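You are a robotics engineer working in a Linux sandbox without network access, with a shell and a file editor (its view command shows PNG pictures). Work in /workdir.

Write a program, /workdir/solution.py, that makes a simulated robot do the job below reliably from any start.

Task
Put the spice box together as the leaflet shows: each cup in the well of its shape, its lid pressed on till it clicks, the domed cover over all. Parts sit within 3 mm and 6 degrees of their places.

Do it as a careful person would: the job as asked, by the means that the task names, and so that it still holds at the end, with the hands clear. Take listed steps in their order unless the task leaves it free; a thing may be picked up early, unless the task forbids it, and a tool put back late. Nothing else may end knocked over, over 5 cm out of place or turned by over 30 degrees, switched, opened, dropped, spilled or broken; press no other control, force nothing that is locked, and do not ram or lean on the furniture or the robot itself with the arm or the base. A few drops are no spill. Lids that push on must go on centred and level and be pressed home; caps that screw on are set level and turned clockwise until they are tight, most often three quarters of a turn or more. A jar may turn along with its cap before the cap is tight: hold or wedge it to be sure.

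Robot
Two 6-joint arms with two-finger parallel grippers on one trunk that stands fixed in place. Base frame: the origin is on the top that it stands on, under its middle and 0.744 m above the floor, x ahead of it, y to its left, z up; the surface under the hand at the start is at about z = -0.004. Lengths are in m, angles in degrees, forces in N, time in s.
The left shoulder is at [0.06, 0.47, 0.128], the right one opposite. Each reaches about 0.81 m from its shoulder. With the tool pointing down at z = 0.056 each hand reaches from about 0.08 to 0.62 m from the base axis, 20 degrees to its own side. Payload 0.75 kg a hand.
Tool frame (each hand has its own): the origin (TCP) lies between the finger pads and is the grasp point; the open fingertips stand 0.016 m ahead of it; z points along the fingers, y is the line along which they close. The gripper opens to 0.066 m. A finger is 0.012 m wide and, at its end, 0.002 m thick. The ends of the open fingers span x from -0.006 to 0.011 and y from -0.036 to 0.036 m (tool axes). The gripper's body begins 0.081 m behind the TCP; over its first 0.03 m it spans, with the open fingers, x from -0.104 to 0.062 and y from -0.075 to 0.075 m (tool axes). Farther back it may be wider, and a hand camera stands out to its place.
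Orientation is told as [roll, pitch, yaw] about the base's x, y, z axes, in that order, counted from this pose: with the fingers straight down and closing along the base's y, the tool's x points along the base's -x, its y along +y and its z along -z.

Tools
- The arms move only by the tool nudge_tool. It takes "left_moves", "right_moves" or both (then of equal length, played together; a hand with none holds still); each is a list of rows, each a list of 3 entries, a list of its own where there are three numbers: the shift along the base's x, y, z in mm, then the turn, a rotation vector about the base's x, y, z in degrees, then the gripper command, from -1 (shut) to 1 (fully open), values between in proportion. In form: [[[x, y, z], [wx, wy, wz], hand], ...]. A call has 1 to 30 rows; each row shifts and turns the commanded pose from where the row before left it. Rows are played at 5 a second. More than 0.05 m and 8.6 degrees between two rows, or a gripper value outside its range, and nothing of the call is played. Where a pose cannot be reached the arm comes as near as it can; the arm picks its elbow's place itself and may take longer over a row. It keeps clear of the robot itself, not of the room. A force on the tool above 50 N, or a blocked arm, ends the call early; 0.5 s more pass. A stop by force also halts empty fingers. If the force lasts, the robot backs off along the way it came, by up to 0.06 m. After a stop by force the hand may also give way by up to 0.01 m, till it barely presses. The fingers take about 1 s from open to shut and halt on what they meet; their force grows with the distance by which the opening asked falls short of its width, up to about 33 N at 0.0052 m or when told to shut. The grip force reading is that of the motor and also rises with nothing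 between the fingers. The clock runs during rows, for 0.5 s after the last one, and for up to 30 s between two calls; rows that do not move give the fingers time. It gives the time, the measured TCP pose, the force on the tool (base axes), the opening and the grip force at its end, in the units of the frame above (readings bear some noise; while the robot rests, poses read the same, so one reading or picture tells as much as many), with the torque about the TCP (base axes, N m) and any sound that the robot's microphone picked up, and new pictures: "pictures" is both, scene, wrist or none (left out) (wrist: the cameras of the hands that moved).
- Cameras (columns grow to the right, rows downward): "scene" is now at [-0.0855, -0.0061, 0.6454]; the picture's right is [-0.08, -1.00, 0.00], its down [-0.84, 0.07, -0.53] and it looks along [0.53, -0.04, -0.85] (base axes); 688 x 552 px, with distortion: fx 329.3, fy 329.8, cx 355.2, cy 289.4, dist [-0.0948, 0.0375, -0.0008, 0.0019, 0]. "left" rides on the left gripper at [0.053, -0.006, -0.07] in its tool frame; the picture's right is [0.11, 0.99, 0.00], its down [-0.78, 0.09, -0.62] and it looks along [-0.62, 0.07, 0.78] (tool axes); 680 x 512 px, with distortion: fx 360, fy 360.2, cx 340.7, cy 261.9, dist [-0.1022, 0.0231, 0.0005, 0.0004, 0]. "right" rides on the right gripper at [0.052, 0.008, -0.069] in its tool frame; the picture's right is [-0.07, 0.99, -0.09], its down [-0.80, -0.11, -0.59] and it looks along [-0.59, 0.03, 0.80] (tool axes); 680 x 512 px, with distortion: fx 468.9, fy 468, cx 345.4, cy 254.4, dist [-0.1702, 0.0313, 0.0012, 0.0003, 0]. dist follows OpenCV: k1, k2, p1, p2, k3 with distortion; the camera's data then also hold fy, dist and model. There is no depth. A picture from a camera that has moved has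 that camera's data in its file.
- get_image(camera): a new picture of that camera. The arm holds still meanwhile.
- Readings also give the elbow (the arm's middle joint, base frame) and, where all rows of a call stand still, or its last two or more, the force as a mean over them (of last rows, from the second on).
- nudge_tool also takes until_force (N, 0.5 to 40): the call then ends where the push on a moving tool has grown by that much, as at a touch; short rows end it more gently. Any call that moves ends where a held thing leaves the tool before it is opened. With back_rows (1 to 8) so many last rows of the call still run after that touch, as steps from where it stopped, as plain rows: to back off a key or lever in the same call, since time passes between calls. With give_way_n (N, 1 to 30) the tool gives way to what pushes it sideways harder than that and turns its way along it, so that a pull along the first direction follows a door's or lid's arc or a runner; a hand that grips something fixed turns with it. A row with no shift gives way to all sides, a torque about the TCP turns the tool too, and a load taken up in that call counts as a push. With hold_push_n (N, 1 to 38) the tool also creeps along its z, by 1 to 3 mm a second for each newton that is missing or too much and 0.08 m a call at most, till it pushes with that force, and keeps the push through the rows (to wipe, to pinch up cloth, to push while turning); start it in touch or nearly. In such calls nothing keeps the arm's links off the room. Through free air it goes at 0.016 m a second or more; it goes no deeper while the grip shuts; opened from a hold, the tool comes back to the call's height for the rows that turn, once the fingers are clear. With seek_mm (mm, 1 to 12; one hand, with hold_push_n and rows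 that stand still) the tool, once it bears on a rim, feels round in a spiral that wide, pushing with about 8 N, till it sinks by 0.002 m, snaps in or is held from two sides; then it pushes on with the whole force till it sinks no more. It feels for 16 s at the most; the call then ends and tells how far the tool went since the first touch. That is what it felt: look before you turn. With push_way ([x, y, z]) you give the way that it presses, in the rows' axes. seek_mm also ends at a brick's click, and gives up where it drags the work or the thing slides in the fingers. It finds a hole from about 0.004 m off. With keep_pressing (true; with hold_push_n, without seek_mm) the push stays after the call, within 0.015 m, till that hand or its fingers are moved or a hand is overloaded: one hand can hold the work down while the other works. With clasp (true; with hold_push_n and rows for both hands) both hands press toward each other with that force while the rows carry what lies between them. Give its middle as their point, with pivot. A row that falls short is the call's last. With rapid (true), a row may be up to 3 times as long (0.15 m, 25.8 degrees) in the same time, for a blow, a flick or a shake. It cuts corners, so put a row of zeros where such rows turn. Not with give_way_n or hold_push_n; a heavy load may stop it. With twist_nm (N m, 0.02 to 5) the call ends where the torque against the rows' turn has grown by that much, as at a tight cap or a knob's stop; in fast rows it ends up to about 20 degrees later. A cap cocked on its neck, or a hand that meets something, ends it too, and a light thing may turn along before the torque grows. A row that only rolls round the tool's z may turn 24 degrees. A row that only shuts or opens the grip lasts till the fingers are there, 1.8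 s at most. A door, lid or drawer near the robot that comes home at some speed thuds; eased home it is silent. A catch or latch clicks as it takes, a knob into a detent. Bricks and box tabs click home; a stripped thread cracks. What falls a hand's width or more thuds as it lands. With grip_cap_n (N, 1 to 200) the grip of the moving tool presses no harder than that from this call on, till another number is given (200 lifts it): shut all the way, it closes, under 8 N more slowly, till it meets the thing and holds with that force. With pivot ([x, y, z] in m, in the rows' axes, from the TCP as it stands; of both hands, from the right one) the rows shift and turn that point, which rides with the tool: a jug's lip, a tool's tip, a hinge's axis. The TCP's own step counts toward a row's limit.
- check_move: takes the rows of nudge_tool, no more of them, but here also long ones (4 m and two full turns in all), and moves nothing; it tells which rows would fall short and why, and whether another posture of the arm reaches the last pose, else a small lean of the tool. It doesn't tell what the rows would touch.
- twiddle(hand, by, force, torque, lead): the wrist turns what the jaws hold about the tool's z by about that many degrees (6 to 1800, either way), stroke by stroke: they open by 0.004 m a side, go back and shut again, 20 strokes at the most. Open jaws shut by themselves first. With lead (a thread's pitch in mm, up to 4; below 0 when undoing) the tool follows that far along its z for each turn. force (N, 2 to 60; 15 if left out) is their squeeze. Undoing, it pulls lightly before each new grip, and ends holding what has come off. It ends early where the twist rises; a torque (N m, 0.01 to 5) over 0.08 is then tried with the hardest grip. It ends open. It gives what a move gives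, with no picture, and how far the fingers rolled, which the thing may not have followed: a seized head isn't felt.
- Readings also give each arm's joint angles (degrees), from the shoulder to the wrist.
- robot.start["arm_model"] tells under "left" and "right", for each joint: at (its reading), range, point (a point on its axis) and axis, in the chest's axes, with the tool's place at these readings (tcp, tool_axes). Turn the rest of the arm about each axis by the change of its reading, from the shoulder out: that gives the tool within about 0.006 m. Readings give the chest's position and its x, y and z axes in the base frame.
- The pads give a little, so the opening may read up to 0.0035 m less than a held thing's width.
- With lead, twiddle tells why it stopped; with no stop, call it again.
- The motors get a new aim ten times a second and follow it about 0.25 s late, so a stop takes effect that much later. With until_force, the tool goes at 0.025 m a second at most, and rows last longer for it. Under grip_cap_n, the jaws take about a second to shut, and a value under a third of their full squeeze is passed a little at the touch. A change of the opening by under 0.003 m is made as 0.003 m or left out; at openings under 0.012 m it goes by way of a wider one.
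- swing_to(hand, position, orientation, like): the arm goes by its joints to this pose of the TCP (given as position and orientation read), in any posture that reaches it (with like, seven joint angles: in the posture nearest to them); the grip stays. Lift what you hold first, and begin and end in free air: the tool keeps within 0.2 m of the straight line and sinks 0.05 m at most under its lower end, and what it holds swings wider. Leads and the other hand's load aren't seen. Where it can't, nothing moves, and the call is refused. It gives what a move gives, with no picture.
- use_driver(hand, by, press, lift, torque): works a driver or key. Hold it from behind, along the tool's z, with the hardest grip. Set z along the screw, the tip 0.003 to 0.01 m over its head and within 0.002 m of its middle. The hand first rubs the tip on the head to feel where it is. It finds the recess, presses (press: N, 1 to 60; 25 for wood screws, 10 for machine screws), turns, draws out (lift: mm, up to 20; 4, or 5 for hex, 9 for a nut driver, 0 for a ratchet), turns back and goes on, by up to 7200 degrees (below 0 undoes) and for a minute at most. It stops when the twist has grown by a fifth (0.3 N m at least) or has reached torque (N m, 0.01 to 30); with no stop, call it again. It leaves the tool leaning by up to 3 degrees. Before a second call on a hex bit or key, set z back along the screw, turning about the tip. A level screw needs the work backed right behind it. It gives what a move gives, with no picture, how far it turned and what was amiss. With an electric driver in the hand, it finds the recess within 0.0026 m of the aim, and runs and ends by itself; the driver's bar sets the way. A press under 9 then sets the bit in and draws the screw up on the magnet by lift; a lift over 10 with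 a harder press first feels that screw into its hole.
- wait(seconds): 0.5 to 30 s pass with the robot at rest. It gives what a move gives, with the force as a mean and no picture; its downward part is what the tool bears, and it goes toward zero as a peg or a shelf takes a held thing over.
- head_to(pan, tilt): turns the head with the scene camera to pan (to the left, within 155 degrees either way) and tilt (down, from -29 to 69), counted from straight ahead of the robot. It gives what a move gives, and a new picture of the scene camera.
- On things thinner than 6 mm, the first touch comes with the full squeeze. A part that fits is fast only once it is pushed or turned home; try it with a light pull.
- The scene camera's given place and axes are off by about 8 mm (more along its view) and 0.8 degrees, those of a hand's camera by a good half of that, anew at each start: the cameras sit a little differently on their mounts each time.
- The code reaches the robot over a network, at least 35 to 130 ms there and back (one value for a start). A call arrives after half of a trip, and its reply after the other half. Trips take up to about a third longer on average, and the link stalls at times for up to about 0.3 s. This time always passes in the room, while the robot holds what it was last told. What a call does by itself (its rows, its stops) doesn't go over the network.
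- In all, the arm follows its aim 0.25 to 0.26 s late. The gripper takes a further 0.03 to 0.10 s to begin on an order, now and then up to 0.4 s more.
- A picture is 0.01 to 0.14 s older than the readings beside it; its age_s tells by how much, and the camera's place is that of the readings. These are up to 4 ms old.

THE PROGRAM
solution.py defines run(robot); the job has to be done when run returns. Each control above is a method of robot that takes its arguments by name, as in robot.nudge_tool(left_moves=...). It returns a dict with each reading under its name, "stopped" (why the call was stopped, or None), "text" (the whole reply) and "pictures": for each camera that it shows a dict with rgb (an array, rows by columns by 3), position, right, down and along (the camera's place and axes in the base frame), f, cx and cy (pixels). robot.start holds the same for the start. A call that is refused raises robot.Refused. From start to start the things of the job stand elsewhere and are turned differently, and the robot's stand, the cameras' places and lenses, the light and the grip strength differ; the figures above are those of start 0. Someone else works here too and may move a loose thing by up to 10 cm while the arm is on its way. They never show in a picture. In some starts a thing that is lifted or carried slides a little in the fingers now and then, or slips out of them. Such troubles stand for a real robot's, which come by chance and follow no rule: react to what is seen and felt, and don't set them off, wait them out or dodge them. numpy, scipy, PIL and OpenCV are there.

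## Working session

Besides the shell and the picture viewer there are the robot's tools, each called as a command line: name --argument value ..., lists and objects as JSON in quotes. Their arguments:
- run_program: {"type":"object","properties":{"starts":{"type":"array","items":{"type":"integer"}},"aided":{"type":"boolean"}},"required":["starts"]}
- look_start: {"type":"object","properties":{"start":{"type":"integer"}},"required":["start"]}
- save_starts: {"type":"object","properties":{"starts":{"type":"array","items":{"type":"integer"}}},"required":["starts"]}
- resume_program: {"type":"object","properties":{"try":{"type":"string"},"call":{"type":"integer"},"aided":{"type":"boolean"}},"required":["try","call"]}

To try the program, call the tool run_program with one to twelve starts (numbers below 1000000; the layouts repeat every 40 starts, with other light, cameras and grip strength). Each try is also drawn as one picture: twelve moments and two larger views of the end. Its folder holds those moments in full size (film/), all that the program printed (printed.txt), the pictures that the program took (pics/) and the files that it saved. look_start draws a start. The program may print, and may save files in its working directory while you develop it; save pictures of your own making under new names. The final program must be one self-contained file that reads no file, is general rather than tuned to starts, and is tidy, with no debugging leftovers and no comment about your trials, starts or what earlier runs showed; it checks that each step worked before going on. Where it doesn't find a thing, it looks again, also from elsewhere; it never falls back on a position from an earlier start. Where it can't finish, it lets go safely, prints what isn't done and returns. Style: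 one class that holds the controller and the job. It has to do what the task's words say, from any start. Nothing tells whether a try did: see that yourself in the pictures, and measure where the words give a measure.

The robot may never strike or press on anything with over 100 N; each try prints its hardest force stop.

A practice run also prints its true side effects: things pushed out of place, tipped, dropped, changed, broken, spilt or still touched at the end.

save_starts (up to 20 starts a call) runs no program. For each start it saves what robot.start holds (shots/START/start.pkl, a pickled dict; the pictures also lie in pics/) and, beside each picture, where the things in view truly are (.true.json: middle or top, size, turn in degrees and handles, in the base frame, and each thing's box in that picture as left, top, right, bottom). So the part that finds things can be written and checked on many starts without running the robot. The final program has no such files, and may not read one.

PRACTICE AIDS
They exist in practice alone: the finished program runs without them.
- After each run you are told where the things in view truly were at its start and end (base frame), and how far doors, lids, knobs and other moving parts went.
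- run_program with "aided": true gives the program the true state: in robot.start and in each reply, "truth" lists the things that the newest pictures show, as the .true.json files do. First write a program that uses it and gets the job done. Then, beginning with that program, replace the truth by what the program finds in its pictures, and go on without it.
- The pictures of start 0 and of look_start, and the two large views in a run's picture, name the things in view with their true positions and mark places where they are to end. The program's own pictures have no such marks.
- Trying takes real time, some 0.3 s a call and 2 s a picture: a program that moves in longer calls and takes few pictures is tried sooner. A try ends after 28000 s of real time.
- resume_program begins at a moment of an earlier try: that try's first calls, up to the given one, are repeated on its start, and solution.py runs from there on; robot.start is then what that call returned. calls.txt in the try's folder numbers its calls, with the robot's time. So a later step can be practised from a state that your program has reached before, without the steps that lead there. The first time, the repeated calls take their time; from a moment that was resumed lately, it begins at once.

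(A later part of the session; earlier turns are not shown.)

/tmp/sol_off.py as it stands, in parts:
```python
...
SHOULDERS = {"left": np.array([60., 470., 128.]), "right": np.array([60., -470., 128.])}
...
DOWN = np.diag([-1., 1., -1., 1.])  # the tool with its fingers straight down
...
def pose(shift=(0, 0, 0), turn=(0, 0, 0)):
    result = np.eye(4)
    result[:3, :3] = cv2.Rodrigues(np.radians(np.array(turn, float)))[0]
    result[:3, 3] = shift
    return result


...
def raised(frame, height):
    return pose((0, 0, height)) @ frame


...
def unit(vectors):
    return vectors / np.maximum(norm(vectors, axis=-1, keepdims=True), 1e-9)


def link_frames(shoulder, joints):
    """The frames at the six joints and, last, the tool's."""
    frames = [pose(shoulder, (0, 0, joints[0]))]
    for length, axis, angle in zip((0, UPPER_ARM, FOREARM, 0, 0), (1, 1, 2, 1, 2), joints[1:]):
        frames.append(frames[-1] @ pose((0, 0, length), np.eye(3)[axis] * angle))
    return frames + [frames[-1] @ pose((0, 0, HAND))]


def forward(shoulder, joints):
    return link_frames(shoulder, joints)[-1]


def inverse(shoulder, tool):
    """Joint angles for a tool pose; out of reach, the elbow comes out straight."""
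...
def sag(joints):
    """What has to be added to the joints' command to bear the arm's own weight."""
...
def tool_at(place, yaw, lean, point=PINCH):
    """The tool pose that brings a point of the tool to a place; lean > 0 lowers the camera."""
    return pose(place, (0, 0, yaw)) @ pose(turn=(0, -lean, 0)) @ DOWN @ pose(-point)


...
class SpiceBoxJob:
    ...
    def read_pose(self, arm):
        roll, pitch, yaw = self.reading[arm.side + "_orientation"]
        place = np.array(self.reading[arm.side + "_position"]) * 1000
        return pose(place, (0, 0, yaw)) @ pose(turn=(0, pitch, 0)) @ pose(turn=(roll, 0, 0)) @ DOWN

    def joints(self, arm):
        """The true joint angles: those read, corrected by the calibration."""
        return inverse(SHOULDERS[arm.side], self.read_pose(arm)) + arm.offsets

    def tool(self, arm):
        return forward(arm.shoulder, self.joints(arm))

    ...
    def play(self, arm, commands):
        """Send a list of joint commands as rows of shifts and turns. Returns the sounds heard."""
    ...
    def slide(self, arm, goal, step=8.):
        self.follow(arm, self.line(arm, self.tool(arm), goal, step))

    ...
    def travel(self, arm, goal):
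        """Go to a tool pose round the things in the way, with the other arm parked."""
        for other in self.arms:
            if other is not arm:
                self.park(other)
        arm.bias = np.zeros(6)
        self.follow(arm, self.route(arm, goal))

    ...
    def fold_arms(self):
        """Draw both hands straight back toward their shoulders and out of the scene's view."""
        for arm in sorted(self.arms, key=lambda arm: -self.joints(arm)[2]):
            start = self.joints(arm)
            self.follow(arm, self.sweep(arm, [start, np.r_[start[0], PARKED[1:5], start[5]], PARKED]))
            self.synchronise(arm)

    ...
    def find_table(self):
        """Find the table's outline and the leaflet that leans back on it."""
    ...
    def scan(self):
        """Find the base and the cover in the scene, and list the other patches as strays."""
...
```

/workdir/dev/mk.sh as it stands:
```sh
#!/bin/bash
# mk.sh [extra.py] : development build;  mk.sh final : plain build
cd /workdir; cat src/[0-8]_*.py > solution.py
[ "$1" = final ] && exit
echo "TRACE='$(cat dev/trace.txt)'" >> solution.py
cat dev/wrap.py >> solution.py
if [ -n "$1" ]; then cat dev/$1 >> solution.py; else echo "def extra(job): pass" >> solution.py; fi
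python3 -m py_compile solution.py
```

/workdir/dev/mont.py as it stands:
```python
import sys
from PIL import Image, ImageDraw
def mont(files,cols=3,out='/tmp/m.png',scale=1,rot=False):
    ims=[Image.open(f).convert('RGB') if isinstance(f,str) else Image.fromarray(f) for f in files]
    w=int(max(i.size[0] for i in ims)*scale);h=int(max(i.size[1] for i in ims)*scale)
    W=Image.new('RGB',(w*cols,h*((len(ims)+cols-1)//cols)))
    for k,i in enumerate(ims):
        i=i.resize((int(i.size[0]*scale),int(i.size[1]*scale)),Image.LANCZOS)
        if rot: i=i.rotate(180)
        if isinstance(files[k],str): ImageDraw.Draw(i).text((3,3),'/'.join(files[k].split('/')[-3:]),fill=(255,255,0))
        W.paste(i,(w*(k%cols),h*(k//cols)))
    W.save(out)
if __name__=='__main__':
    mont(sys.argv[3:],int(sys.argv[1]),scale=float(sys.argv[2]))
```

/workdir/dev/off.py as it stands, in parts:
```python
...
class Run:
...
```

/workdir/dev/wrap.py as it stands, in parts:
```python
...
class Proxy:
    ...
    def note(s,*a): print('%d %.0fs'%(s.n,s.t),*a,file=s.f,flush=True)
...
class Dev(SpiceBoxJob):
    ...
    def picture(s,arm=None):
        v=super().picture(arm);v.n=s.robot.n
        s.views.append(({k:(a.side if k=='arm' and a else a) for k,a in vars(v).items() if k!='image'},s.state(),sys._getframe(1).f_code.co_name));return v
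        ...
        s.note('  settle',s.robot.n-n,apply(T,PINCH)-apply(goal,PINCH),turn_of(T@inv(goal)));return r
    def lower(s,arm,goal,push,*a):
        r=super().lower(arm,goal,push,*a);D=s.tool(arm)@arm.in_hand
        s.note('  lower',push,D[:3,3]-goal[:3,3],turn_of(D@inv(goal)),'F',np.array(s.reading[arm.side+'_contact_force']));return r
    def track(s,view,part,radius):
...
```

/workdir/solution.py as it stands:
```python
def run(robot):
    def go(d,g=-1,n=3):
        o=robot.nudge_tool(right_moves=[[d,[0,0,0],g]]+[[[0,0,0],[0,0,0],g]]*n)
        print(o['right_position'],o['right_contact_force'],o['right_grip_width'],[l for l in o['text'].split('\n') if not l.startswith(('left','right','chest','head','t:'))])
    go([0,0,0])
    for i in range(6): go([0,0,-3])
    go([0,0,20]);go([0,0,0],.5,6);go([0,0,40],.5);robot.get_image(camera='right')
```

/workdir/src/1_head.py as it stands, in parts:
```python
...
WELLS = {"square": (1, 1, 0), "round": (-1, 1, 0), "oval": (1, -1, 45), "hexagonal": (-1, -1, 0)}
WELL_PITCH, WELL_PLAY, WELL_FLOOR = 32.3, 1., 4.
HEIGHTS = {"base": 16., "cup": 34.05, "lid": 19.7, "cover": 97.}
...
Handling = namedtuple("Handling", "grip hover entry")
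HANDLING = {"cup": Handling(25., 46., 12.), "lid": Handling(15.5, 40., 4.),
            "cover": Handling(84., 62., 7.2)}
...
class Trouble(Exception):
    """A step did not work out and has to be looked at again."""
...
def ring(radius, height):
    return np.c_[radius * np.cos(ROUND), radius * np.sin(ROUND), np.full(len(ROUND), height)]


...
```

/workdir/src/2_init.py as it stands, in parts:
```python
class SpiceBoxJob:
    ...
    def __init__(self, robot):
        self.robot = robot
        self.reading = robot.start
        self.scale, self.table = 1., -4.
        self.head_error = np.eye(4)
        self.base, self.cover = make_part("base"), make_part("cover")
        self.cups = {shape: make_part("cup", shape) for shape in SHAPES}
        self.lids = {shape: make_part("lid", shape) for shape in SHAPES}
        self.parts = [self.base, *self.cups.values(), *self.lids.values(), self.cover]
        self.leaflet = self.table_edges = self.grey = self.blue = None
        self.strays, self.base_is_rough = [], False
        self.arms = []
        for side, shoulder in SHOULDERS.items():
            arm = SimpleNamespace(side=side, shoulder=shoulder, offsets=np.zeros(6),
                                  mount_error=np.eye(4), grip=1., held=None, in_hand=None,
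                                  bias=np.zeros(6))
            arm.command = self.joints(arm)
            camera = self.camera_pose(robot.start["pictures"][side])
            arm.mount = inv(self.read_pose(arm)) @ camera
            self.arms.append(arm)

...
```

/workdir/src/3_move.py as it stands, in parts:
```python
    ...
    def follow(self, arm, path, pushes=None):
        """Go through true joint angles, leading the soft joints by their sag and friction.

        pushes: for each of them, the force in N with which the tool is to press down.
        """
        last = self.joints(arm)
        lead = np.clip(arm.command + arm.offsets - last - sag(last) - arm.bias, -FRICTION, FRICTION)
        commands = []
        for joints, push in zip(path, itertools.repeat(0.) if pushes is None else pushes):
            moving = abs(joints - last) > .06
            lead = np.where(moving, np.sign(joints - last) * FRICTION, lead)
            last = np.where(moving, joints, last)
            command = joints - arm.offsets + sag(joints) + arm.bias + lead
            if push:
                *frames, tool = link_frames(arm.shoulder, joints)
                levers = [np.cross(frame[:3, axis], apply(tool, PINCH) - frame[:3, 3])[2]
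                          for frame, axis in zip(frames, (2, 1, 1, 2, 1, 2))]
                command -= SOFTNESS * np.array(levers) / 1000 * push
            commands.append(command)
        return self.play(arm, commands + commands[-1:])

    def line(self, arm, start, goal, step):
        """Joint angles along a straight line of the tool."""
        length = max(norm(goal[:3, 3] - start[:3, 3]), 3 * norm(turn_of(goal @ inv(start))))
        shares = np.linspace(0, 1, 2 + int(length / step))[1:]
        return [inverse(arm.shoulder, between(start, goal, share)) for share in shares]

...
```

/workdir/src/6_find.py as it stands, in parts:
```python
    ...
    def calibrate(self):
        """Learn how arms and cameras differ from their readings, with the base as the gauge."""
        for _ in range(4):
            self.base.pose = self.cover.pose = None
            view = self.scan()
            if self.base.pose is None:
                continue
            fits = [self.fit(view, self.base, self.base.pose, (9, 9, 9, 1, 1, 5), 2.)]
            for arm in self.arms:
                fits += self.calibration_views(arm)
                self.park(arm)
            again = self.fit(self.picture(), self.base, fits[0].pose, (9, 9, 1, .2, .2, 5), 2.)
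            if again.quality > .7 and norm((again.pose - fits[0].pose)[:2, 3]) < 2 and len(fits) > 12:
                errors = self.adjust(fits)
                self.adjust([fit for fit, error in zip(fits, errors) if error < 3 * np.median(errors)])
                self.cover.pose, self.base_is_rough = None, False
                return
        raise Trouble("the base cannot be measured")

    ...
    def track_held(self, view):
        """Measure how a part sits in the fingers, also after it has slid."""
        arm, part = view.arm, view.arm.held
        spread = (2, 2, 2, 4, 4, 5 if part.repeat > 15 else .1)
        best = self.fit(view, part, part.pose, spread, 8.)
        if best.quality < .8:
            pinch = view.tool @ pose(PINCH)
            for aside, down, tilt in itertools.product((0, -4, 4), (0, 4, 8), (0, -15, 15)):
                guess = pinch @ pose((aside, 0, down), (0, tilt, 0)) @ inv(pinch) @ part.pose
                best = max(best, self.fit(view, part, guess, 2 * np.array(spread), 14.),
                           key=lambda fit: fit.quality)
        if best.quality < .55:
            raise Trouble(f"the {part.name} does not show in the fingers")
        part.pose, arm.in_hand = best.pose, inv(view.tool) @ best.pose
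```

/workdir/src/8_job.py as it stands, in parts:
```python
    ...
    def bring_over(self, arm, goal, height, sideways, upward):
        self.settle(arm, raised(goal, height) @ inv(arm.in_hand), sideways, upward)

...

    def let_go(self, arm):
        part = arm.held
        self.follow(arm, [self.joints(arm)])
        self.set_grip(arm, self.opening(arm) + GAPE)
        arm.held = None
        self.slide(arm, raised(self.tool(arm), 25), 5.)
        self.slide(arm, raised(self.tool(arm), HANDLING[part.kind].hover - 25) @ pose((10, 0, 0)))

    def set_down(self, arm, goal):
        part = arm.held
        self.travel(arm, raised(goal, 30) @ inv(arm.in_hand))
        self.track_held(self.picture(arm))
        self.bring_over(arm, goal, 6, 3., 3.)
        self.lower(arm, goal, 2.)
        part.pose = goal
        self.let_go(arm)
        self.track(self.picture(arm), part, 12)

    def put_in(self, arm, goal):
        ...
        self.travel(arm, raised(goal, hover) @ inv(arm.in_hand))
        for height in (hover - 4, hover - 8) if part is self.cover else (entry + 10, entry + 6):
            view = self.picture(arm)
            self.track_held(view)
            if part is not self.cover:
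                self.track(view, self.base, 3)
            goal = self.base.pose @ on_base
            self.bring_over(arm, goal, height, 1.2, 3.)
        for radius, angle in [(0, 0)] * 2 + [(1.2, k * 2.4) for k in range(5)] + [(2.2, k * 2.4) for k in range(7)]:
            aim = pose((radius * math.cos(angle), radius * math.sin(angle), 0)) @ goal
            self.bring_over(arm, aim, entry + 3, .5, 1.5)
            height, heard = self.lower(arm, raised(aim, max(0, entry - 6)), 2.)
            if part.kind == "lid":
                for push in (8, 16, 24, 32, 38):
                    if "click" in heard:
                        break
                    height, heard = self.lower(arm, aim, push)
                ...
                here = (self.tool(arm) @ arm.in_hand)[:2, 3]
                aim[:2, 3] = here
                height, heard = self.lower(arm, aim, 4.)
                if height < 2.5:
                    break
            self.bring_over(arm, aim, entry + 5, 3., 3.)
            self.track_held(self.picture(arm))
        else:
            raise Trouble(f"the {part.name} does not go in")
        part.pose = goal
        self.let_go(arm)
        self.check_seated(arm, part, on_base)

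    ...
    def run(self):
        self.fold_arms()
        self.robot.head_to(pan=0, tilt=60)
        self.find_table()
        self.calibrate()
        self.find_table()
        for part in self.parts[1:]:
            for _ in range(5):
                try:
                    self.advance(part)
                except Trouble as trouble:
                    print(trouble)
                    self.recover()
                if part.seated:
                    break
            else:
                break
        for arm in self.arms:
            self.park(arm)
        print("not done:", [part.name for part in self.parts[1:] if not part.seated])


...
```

```bash
cd /workdir/dev && cat > h1.py <<'E'
from off import *
def series(run,side):
    R=Run(run);sh=SHOULDERS[side];C=None;out=[]
    for n,name,k,o in R.calls:
        if side+'_position' not in o: continue
        R.job.reading=o;T=R.job.read_pose(R.job.arms[side=='right'])
        if name=='swing_to' and k['hand']==side:
            r,p,y=k['orientation'];C=pose(np.array(k['position'])*1000,(0,0,y))@pose(turn=(0,p,0))@pose(turn=(r,0,0))@DOWN
        elif side+'_moves' in k and C is not None:
            for s,w,g in k[side+'_moves']:
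                p=C[:3,3]+s;C=pose(turn=w)@C;C[:3,3]=p
        else: continue
        if o['stopped']: C=None;continue
        q=inverse(sh,T);qc=inverse(sh,C);*fr,t=link_frames(sh,q);F=np.array(o[side+'_contact_force']);M=np.array(o[side+'_wrist_torque'])
        tau=-np.array([f[:3,a]@(M+np.cross(t[:3,3]-f[:3,3],F)/1000) for f,a in zip(fr,(2,1,1,2,1,2))])
        out.append((n,q,qc,tau))
    return out
if __name__=='__main__':
    S=series('009_start1','right');S=[s for s in S if s[0]>104]
    E=np.array([s[2]-s[1]-sag(s[1]) for s in S]);T=np.array([s[3] for s in S])
    for j in range(6):
        a=np.polyfit(T[:,j],E[:,j],1);print(j,a,'res',np.std(E[:,j]-np.polyval(a,T[:,j])).round(2),'std',E[:,j].std().round(2),T[:,j].std().round(2))
    for a,b in list(zip(S,S[1:]))[30:62]: print(b[0],'dc',(b[2]-a[2])[:5],'dq',(b[1]-a[1])[:5],'e',(b[2]-b[1]-sag(b[1]))[:5],'tau',b[3][:5])
E
python3 h1.py
```

```text
0 [0.55 0.1 ] res 0.25 std 0.32 0.37
1 [ 0.23 -0.14] res 0.67 std 0.96 2.96
2 [0.16 0.11] res 0.42 std 0.66 3.21
3 [0.2  0.01] res 0.19 std 0.19 0.19
4 [-0.   -0.24] res 0.33 std 0.33 1.85
5 [2.48 0.08] res 0.23 std 0.36 0.11
142 dc [ 0.01  0.04  1.04 -0.24 -0.14] dq [-0.03  0.    0.47 -0.15 -0.32] e [ 0.26 -0.96  0.64  0.12 -0.16] tau [ 0.51 -0.5   3.28  0.1   2.65]
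143 dc [0.02 0.04 0.04 0.06 0.06] dq [ 0.   -0.01  0.06 -0.   -0.05] e [ 0.28 -0.91  0.62  0.18 -0.05] tau [ 0.1  -0.41  2.89  0.01  2.45]
144 dc [0.02 0.05 0.02 0.06 0.25] dq [ 0.01 -0.13  0.23 -0.01 -0.24] e [ 0.28 -0.73  0.4   0.25  0.44] tau [0.5  0.34 5.   0.22 3.67]
145 dc [ 0.01  1.38 -0.92  0.16  0.14] dq [-0.01 -0.01  0.08  0.08 -0.  ] e [ 0.3   0.66 -0.59  0.33  0.57] tau [ 0.35  0.1  -1.33  0.16 -0.99]
146 dc [-0.    0.84  1.65 -0.02 -1.59] dq [-0.    0.23  0.31  0.14 -0.69] e [ 0.31  1.27  0.74  0.16 -0.31] tau [0.53 5.83 4.55 0.09 0.81]
147 dc [ 0.   -2.38 -1.81 -0.18  1.89] dq [ 0.04  0.01 -0.19 -0.24  1.32] e [ 0.26 -1.12 -0.88  0.22  0.24] tau [ 0.44 -4.47 -2.71  0.15 -0.09]
148 dc [-0.   -0.08 -0.2   0.23  0.01] dq [-0.04 -0.01 -0.02  0.08  0.1 ] e [ 0.3  -1.19 -1.06  0.38  0.15] tau [ 0.61 -6.48 -5.07  0.41 -0.9 ]
149 dc [ 0.01 -0.07 -0.2   0.   -0.27] dq [ 0.03 -0.01 -0.13 -0.01 -0.  ] e [ 0.29 -1.26 -1.12  0.39 -0.12] tau [ 0.41 -5.28 -3.69  0.28 -0.6 ]
150 dc [ 0.   -0.07 -0.16  0.   -0.03] dq [-0.01 -0.01 -0.3   0.07  0.09] e [ 0.3  -1.32 -0.98  0.32 -0.24] tau [ 0.52 -5.8  -4.99  0.37 -1.22]
152 dc [ 0.2   2.15 -1.86 -0.39  2.1 ] dq [ 0.2   0.8  -1.79 -0.4   1.72] e [ 0.3   0.04 -1.05  0.34  0.14] tau [ 0.48 -4.58 -6.88 -0.1  -3.22]
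153 dc [ 0.01 -1.49 -0.07  0.26 -0.03] dq [ 0.06 -0.12 -1.42  0.5   0.74] e [ 0.24 -1.32  0.31  0.1  -0.62] tau [ 0.43 -3.19 -2.17  0.19 -0.2 ]
154 dc [-0.04 -0.04  1.04 -0.34 -0.42] dq [ 0.05 -0.21  0.68 -0.32 -0.88] e [ 0.15 -1.15  0.67  0.09 -0.16] tau [ 0.39 -0.18  3.99  0.05  3.14]
155 dc [-0.57  1.45  0.2  -0.01  0.29] dq [-0.04 -0.14  0.91  0.03 -0.07] e [-0.38  0.43 -0.04  0.05  0.19] tau [-0.79  0.35  0.75 -0.45  0.53]
156 dc [-0.02  0.1  -0.97 -0.02  0.07] dq [-0.27  0.03 -0.3   0.01  0.4 ] e [-0.13  0.5  -0.72  0.03 -0.14] tau [-0.38 -2.35 -4.26 -0.18 -2.19]
157 dc [ 0.65  0.09 -0.01 -0.02 -0.33] dq [ 0.16 -0.03  0.01 -0.17 -0.4 ] e [ 0.35  0.62 -0.74  0.18 -0.07] tau [-0.01 -0.8  -2.62 -0.01 -1.76]
158 dc [ 0.02  0.1  -0.02  0.25  0.31] dq [ 0.03  0.06 -0.02  0.38  0.17] e [ 0.35  0.67 -0.74  0.03  0.08] tau [ 0.79 -1.8  -4.13  0.26 -2.33]
159 dc [ 0.01  0.08 -0.01 -0.31  0.  ] dq [-0.02  0.25 -0.23 -0.06  0.2 ] e [ 0.38  0.5  -0.52 -0.21 -0.12] tau [ 0.12 -1.74 -4.66 -0.   -2.84]
160 dc [-0.    0.81  1.69 -0.01 -1.6 ] dq [ 0.03 -0.05  0.76 -0.13 -1.77] e [ 0.35  1.36  0.41 -0.08  0.06] tau [-0.09  5.9   5.18 -0.11  1.25]
161 dc [-0.   -2.34 -1.85  0.01  1.9 ] dq [ 0.05  0.05 -0.96 -0.16  1.98] e [ 0.3  -1.04 -0.48  0.09 -0.03] tau [-0.02 -2.88 -2.1  -0.02 -0.24]
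163 dc [ 0.18 -0.42  2.03 -0.4  -1.33] dq [ 0.06 -0.27  1.11 -0.33 -1.23] e [ 0.41 -1.19  0.44  0.03 -0.13] tau [ 0.47 -0.66  3.71  0.24  3.1 ]
164 dc [ 0.03 -0.14  0.13  0.03  0.04] dq [-0.03 -0.45  0.41  0.06 -0.2 ] e [ 0.47 -0.88  0.15 -0.    0.11] tau [ 0.17 -0.29  3.97  0.11  3.15]
165 dc [ 0.04  1.44 -0.88 -0.03  0.31] dq [ 0.01  0.   -0.06 -0.13  0.35] e [ 0.5   0.56 -0.66  0.1   0.06] tau [ 0.58 -1.36 -4.31  0.22 -2.73]
166 dc [ 0.04  0.04 -0.01  0.24 -0.29] dq [ 0.09 -0.02 -0.08 -0.01 -0.02] e [ 0.45  0.62 -0.59  0.35 -0.21] tau [ 0.08 -1.22 -3.68  0.13 -2.41]
167 dc [-0.    0.82  1.68 -0.01 -1.36] dq [ 0.15  0.16  0.41  0.09 -1.29] e [ 0.29  1.28  0.68  0.25 -0.27] tau [ 0.36  4.94  3.47 -0.1   0.39]
168 dc [-0.56 -2.35 -1.85  0.01  1.9 ] dq [-0.06 -0.34 -0.4  -0.    1.66] e [-0.2  -0.74 -0.76  0.26 -0.04] tau [-0.19 -3.28 -2.08 -0.16 -0.06]
170 dc [-0.36  2.07 -0.73  0.2   0.02] dq [-0.18  0.36 -0.32 -0.   -0.04] e [-0.39  0.98 -1.17  0.46  0.03] tau [-0.5  -1.78 -4.54 -0.26 -2.83]
171 dc [-0.11  0.19 -0.2   0.09  0.2 ] dq [-0.18  0.26 -0.15 -0.   -0.11] e [-0.32  0.91 -1.22  0.55  0.34] tau [-0.08 -2.35 -4.81 -0.07 -2.77]
172 dc [-0.04  0.09 -0.15  0.09  0.07] dq [-0.23  0.15 -0.56  0.46  0.52] e [-0.14  0.85 -0.81  0.17 -0.1 ] tau [ 0.07 -1.83 -4.59  0.03 -2.71]
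173 dc [ 0.61  0.03  0.91 -0.3  -0.37] dq [ 0.06  0.05  0.03 -0.02 -0.5 ] e [ 0.41  0.82  0.08 -0.1   0.03] tau [0.31 1.24 0.85 0.15 0.01]
174 dc [ 0.03  0.01  0.06 -0.09  0.31] dq [ 0.14  0.23  0.02 -0.41  0.47] e [ 0.29  0.59  0.11  0.23 -0.14] tau [ 0.71  0.62 -0.88  0.23 -0.88]
175 dc [-0.59 -1.49  0.05  0.28 -0.36] dq [-0.04 -0.16  0.09  0.35 -0.44] e [-0.26 -0.74  0.08  0.16 -0.05] tau [-0.28 -0.5   3.73 -0.    3.05]
176 dc [-0.01 -0.02  0.02 -0.26  0.3 ] dq [ 0.06 -0.05  0.09 -0.21  0.19] e [-0.33 -0.71  0.02  0.11  0.06] tau [-0.24 -0.42  3.9  -0.14  3.25]
```

```bash
cd /workdir/dev && cat > e2.py <<'E'
Dev.run=lambda s:None
def extra(s):
    np.set_printoptions(precision=1)
    s.fold_arms();s.robot.head_to(pan=0,tilt=60);s.find_table();s.scan()
    arm=s.arms[1];s.note=lambda *a:None
    for place in ([330,-60,45],):
        g=tool_at(place,56,0);s.travel(arm,raised(g,30));s.slide(arm,g)
        rad=unit(np.r_[g[:2,3]-arm.shoulder[:2],0]);A=np.array([rad,np.cross([0,0,1],rad),[0,0,1]])
        tip=lambda T:A@T[:3,3]
        for j,st,ax in ((4,.08,0),(3,.08,1),(1,.2,2),(0,.1,1)):
            q=s.joints(arm);s.play(arm,[q+sag(q)]*3);p0=tip(s.tool(arm));c0=tip(forward(arm.shoulder,arm.command));P=[];C=[]
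            for d in [1]*10+[-1]*16+[1]*8:
                s.play(arm,[arm.command+np.eye(6)[j]*st*d]*2);P.append(tip(s.tool(arm))-p0);C.append(tip(forward(arm.shoulder,arm.command))-c0)
            print('joint',j);print(' c',np.array(C)[:,ax]);print(' p',np.array(P)[:,ax]);print(' o',np.array(P)[:,2 if ax==0 else 0])
E
./mk.sh e2.py
```

```text
(no output)
```

run_program --starts '[1]' --aided true

```text
start 1: the program ran to its end; ended at 160 s after 149 calls; force stops 0; side effects: none; picture: runs/011_start1/film.png
truly, at the start (base frame, m): spice box base middle [0.331, -0.061, 0.002], turned -82.0 degrees; round spice cup middle [0.442, -0.034, 0.011], turned 119.0 degrees; square spice cup middle [0.195, 0.066, 0.011], turned -110.0 degrees; hexagonal spice cup middle [0.474, 0.017, 0.011], turned 148.0 degrees; oval spice cup middle [0.385, 0.142, 0.011], turned 175.0 degrees; domed cover middle [0.334, -0.351, 0.042], turned 45.0 degrees; round copper lid middle [0.134, -0.328, 0.004], turned 97.0 degrees; square copper lid middle [0.357, 0.293, 0.004], turned -139.0 degrees; hexagonal copper lid middle [0.282, -0.193, 0.004], turned 69.0 degrees; oval copper lid middle [0.161, -0.228, 0.004], turned -7.0 degrees; leaflet middle [0.603, -0.193, 0.127], turned -103.0 degrees
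truly, at the end (base frame, m): spice box base middle [0.331, -0.061, 0.002], turned -82.0 degrees; round spice cup middle [0.442, -0.034, 0.011], turned 119.0 degrees; square spice cup middle [0.195, 0.066, 0.011], turned -110.0 degrees; hexagonal spice cup middle [0.474, 0.017, 0.011], turned 148.0 degrees; oval spice cup middle [0.385, 0.142, 0.011], turned 175.0 degrees; domed cover middle [0.334, -0.351, 0.042], turned 45.0 degrees; round copper lid middle [0.134, -0.328, 0.004], turned 97.0 degrees; square copper lid middle [0.357, 0.293, 0.004], turned -139.0 degrees; hexagonal copper lid middle [0.282, -0.193, 0.004], turned 69.0 degrees; oval copper lid middle [0.161, -0.228, 0.004], turned -7.0 degrees; leaflet middle [0.603, -0.193, 0.127], turned -103.0 degrees
joint 4
 c [-0.3 -0.6 -0.8 -1.1 -1.4 -1.7 -2.  -2.2 -2.5 -2.8 -2.5 -2.2 -2.  -1.7 -1.4 -1.1 -0.8 -0.6 -0.3  0.   0.3  0.6  0.8  1.1  1.4  1.7  1.4  1.1  0.8  0.6  0.3  0.  -0.3 -0.6]
 p [ 0.  -1.6 -1.6 -1.6 -1.4 -2.7 -2.9 -2.9 -2.9 -2.9 -2.9 -3.2 -3.2 -3.1 -3.1 -3.1 -2.7 -2.2 -1.4 -1.4 -0.4 -0.4 -0.4  0.5  0.5  1.   1.1  1.1  1.1 -0.3 -0.3 -0.3 -0.5 -0.4]
 o [0.  0.1 0.1 0.1 0.1 0.1 0.1 0.1 0.1 0.1 0.1 0.1 0.1 0.6 0.6 0.6 0.6 0.6 0.7 0.7 0.6 0.6 0.6 0.5 0.5 0.6 0.6 0.6 0.6 0.8 0.8 0.8 0.8 0.8]
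joint 3
 c [ 0.3  0.5  0.8  1.1  1.3  1.6  1.8  2.1  2.4  2.6  2.4  2.1  1.8  1.6  1.3  1.1  0.8  0.5  0.3  0.  -0.3 -0.5 -0.8 -1.1 -1.3 -1.6 -1.3 -1.1 -0.8 -0.5 -0.3  0.   0.3  0.5]
 p [ 0.  -0.  -0.  -0.  -0.   0.7  0.7  0.7  1.8  1.8  1.8  1.8  1.8  1.8  1.8  1.8  1.8  1.7  0.8  0.8 -0.4 -0.5 -0.5 -0.9 -1.  -1.  -0.9 -0.9 -0.9 -0.9 -1.  -1.  -0.5 -0.5]
 o [ 0.  -0.2 -0.2 -0.2 -0.2 -0.4 -0.4 -0.4 -0.8 -0.8 -0.8 -0.8 -0.5 -0.5 -0.5 -0.5 -0.5  0.1 -0.6 -0.6 -0.2 -0.2 -0.2 -0.3 -0.4 -0.4 -0.7 -0.7 -0.7 -0.7 -0.6 -0.6 -0.8 -0.3]
joint 1
 c [ -1.7  -3.5  -5.2  -7.   -8.7 -10.4 -12.2 -13.9 -15.6 -17.4 -15.6 -13.9 -12.2 -10.4  -8.7  -7.   -5.2  -3.5  -1.7   0.    1.7   3.5   5.2   7.    8.7  10.5   8.7   7.    5.2   3.5   1.7   0.   -1.7  -3.5]
 p [ -0.1  -0.1  -1.4  -2.4  -5.5  -5.5  -7.2  -9.7 -13.2 -14.9 -14.7 -14.7 -14.7 -14.7 -13.8 -13.8 -12.8 -12.8 -10.6  -8.7  -6.   -2.8  -2.8  -0.5   1.    1.2   1.2   1.1   0.9   0.6   0.5   0.6   0.6   0.6]
 o [ 0.7  0.5 -0.7 -0.6 -0.6 -0.6 -0.6 -1.2 -2.9 -3.1 -2.9 -3.  -2.4 -2.4 -2.6 -2.6 -1.7 -2.2 -1.8 -1.6 -1.   0.5  0.4  0.5  1.2  0.7  1.2  1.7  1.2  1.5  1.2  1.1  0.5  0.5]
joint 0
 c [ 0.9  1.7  2.6  3.5  4.4  5.2  6.1  7.   7.8  8.7  7.8  7.   6.1  5.2  4.4  3.5  2.6  1.7  0.9  0.  -0.9 -1.7 -2.6 -3.5 -4.4 -5.2 -4.4 -3.5 -2.6 -1.7 -0.9  0.   0.9  1.7]
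 p [ 0.  -0.  -0.   1.5  2.   3.3  3.5  5.   5.5  5.5  5.6  5.6  6.2  6.2  6.2  5.9  5.2  4.9  3.3  3.3  2.1  2.  -0.4 -1.2 -1.3 -2.  -2.1 -2.1 -2.1 -2.1 -2.1 -1.9 -1.9 -1. ]
 o [ 0.  -0.6 -0.6 -0.9 -1.9 -2.4 -2.5 -2.2 -0.9 -0.9 -0.8 -0.7 -1.6 -1.6 -1.6 -1.6 -1.5 -1.4 -1.3 -1.3 -1.2 -1.3 -1.7 -1.6 -1.6 -1.3 -1.2 -1.2 -1.2 -1.2 -1.2 -0.5 -0.5 -1.6]
```

```bash
cd /workdir/src && python3 - <<'E'
s=open('1_head.py').read()
s=s.replace('32.3, 1., 4.','32.3, .9, 5.').replace('Handling(25., 46., 12.)','Handling(25., 46., 11.)')
open('1_head.py','w').write(s)
s=open('3_move.py').read()
s=s.replace("tries=8","tries=4")
open('3_move.py','w').write(s)
s=open('6_find.py').read()
s=s.replace('''        if best.quality < .8:
            pinch''','''        if best.quality < .72:
            pinch''')
open('6_find.py','w').write(s)
s=open('8_job.py').read()
a=s.index('    def lower(');b=s.index('    def let_go(')
s=s[:a]+'''    def height_over(self, arm, goal):
        return (self.tool(arm) @ arm.in_hand)[2, 3] - goal[2, 3]

    def press(self, arm, goal, height, push, radius=0.):
        """Lower the held part to a height over a goal and press, circling by a radius.

        Returns the sounds heard.
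        """
        tool = raised(goal, height) @ inv(arm.in_hand)
        path = self.line(arm, self.tool(arm), tool, 1.5)
        shifts = [(0, 0, 0)] * 2 + (list(ring(radius, 0)[::6]) if radius else []) + [(0, 0, 0)] * 2
        pushes = [arm.push] * len(path) + [(arm.push + push) / 2] + [push] * (len(shifts) - 1)
        path += [inverse(arm.shoulder, pose(shift) @ tool) for shift in shifts]
        return self.follow(arm, path, pushes)

    def work_in(self, arm, goal):
        """Feel for the opening under the held part, then press the part home."""
        part = arm.held
        entry = HANDLING[part.kind].entry * self.scale
        heard = ""
        for radius in (0, 1.2, 2, 2.8, 3.6, 4.4):
            heard += self.press(arm, goal, entry - 1.5, 5., radius)
            if self.height_over(arm, goal) < entry - 1.5:
                break
        else:
            if part.kind != "lid":
                return False
        for push in (10, 15, 20, 25, 30, 35):
            height = self.height_over(arm, goal)
            heard += self.press(arm, goal, max(0, height - 2), push)
            if "click" in heard or (part.kind != "lid" and height - .4 < self.height_over(arm, goal) < 2):
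                return True
        return False

'''+s[b:]
s=s.replace("self.lower(arm, goal, 2.)","self.press(arm, goal, 0, 3.)")
a=s.index('        for radius, angle in');b=s.index('        else:\n            raise Trouble(f"the {part.name} does not go in")')
s=s[:a]+'''        for _ in range(2):
            self.bring_over(arm, goal, entry + 4, .8, 2.)
            if self.work_in(arm, goal):
                break
            self.bring_over(arm, goal, entry + 7, 3., 3.)
            self.track_held(self.picture(arm))
'''+s[b:]
s=s.replace("for _ in range(5):\n                try","for _ in range(4):\n                try")
open('8_job.py','w').write(s)
s=open('3_move.py').read()
s=s.replace('''            commands.append(command)
''','''            commands.append(command)
            arm.push = push
''')
open('3_move.py','w').write(s)
s=open('2_init.py').read()
s=s.replace("bias=np.zeros(6))","bias=np.zeros(6), push=0.)")
open('2_init.py','w').write(s)
s=open('../dev/wrap.py').read()
s=s.replace("def lower(s,arm,goal,push,*a):\n        r=super().lower(arm,goal,push,*a)","def press(s,arm,goal,h,push,*a):\n        r=super().press(arm,goal,h,push,*a)").replace("s.note('  lower',push,","s.note('  press',push,*a,")
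open('../dev/wrap.py','w').write(s)
E
cd ../dev; ./mk.sh
```

```text
(no output)
```

run_program --starts '[1,6,9]' --aided true

```text
start 1: the program ran to its end; ended at 446 s after 259 calls; force stops 0; side effects: none; picture: runs/012_start1/film.png
truly, at the start (base frame, m): spice box base middle [0.331, -0.061, 0.002], turned -82.0 degrees; round spice cup middle [0.442, -0.034, 0.011], turned 119.0 degrees; square spice cup middle [0.195, 0.066, 0.011], turned -110.0 degrees; hexagonal spice cup middle [0.474, 0.017, 0.011], turned 148.0 degrees; oval spice cup middle [0.385, 0.142, 0.011], turned 175.0 degrees; domed cover middle [0.334, -0.351, 0.042], turned 45.0 degrees; round copper lid middle [0.134, -0.328, 0.004], turned 97.0 degrees; square copper lid middle [0.357, 0.293, 0.004], turned -139.0 degrees; hexagonal copper lid middle [0.282, -0.193, 0.004], turned 69.0 degrees; oval copper lid middle [0.161, -0.228, 0.004], turned -7.0 degrees; leaflet middle [0.603, -0.193, 0.127], turned -103.0 degrees
truly, at the end (base frame, m): spice box base middle [0.272, -0.065, 0.002], turned -81.0 degrees; round spice cup middle [0.298, -0.028, 0.016], turned 101.0 degrees; square spice cup middle [0.309, -0.092, 0.016], turned -81.0 degrees; hexagonal spice cup middle [0.474, 0.017, 0.011], turned 148.0 degrees; oval spice cup middle [0.245, -0.102, 0.017], turned -35.0 degrees; domed cover middle [0.334, -0.351, 0.042], turned 45.0 degrees; round copper lid middle [0.134, -0.328, 0.004], turned 97.0 degrees; square copper lid middle [0.357, 0.293, 0.004], turned -139.0 degrees; hexagonal copper lid middle [0.282, -0.193, 0.004], turned 69.0 degrees; oval copper lid middle [0.161, -0.228, 0.004], turned -7.0 degrees
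stopped in row 5 (left hand): the held thing left the tool; the commanded pose is now the measured one
the oval cup does not sit in its place
the oval cup is not where it was
the oval cup is not to be found
not done: ['oval cup', 'hexagonal cup', 'square lid', 'round lid', 'oval lid', 'hexagonal lid', 'cover']

start 6: the program ran to its end; ended at 383 s after 236 calls; force stops 0; side effects: sb cup oval is still touched; picture: runs/012_start6/film.png
truly, at the start (base frame, m): spice box base middle [0.232, 0.006, 0.006], turned -35.0 degrees; round spice cup middle [0.239, 0.284, 0.015], turned -23.0 degrees; square spice cup middle [0.312, 0.231, 0.015], turned 158.0 degrees; hexagonal spice cup middle [0.058, 0.147, 0.015], turned 103.0 degrees; oval spice cup middle [0.415, -0.025, 0.015], turned 26.0 degrees; domed cover middle [0.35, -0.286, 0.046], turned 85.0 degrees; round copper lid middle [0.069, -0.342, 0.008], turned -85.0 degrees; square copper lid middle [0.343, -0.144, 0.008], turned -118.0 degrees; hexagonal copper lid middle [0.2, -0.289, 0.008], turned -74.0 degrees; oval copper lid middle [0.118, 0.326, 0.008], turned -95.0 degrees; leaflet middle [0.559, -0.049, 0.132], turned -96.0 degrees
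truly, at the end (base frame, m): spice box base middle [0.224, -0.007, 0.006], turned -38.0 degrees; round spice cup middle [0.219, 0.038, 0.024], turned -45.0 degrees; square spice cup middle [0.269, -0.002, 0.02], turned 142.0 degrees; hexagonal spice cup middle [0.058, 0.147, 0.015], turned 103.0 degrees; oval spice cup middle [0.216, -0.47, 0.168], turned 179.0 degrees; domed cover middle [0.35, -0.286, 0.046], turned 85.0 degrees; round copper lid middle [0.069, -0.342, 0.008], turned -85.0 degrees; square copper lid middle [0.343, -0.144, 0.008], turned -118.0 degrees; hexagonal copper lid middle [0.2, -0.289, 0.008], turned -74.0 degrees; oval copper lid middle [0.118, 0.326, 0.008], turned -95.0 degrees
the oval cup does not sit in its place
the base is not where it was
the oval cup does not sit in its place
the base is not where it was
not done: ['oval cup', 'hexagonal cup', 'square lid', 'round lid', 'oval lid', 'hexagonal lid', 'cover']

start 9: the program ran to its end; ended at 281 s after 187 calls; force stops 0; side effects: none; picture: runs/012_start9/film.png
truly, at the start (base frame, m): spice box base middle [0.216, 0.076, 0.002], turned -65.0 degrees; round spice cup middle [0.189, 0.21, 0.011], turned 110.0 degrees; square spice cup middle [0.241, 0.284, 0.011], turned 108.0 degrees; hexagonal spice cup middle [0.168, 0.355, 0.011], turned 102.0 degrees; oval spice cup middle [0.335, 0.283, 0.011], turned -84.0 degrees; domed cover middle [0.343, -0.283, 0.041], turned -162.0 degrees; round copper lid middle [0.283, -0.105, 0.003], turned -17.0 degrees; square copper lid middle [0.386, 0.052, 0.003], turned 20.0 degrees; hexagonal copper lid middle [0.217, -0.319, 0.003], turned 69.0 degrees; oval copper lid middle [0.362, 0.207, 0.003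], turned 106.0 degrees; leaflet middle [0.594, -0.072, 0.122], turned -83.0 degrees
truly, at the end (base frame, m): spice box base middle [0.214, 0.08, 0.002], turned -64.0 degrees; round spice cup middle [0.229, 0.123, 0.015], turned 104.0 degrees; square spice cup middle [0.256, 0.066, 0.015], turned 116.0 degrees; hexagonal spice cup middle [0.168, 0.355, 0.011], turned 102.0 degrees; oval spice cup middle [0.335, 0.283, 0.011], turned -84.0 degrees; domed cover middle [0.343, -0.283, 0.041], turned -162.0 degrees; round copper lid middle [0.283, -0.105, 0.003], turned -17.0 degrees; square copper lid middle [0.386, 0.052, 0.003], turned 20.0 degrees; hexagonal copper lid middle [0.217, -0.319, 0.003], turned 69.0 degrees; oval copper lid middle [0.362, 0.207, 0.003], turned 106.0 degrees
the square cup does not sit in its place
the round cup does not sit in its place
the round cup is not where it was
the round cup is not to be found
the round cup is not to be found
not done: ['round cup', 'oval cup', 'hexagonal cup', 'square lid', 'round lid', 'oval lid', 'hexagonal lid', 'cover']
```

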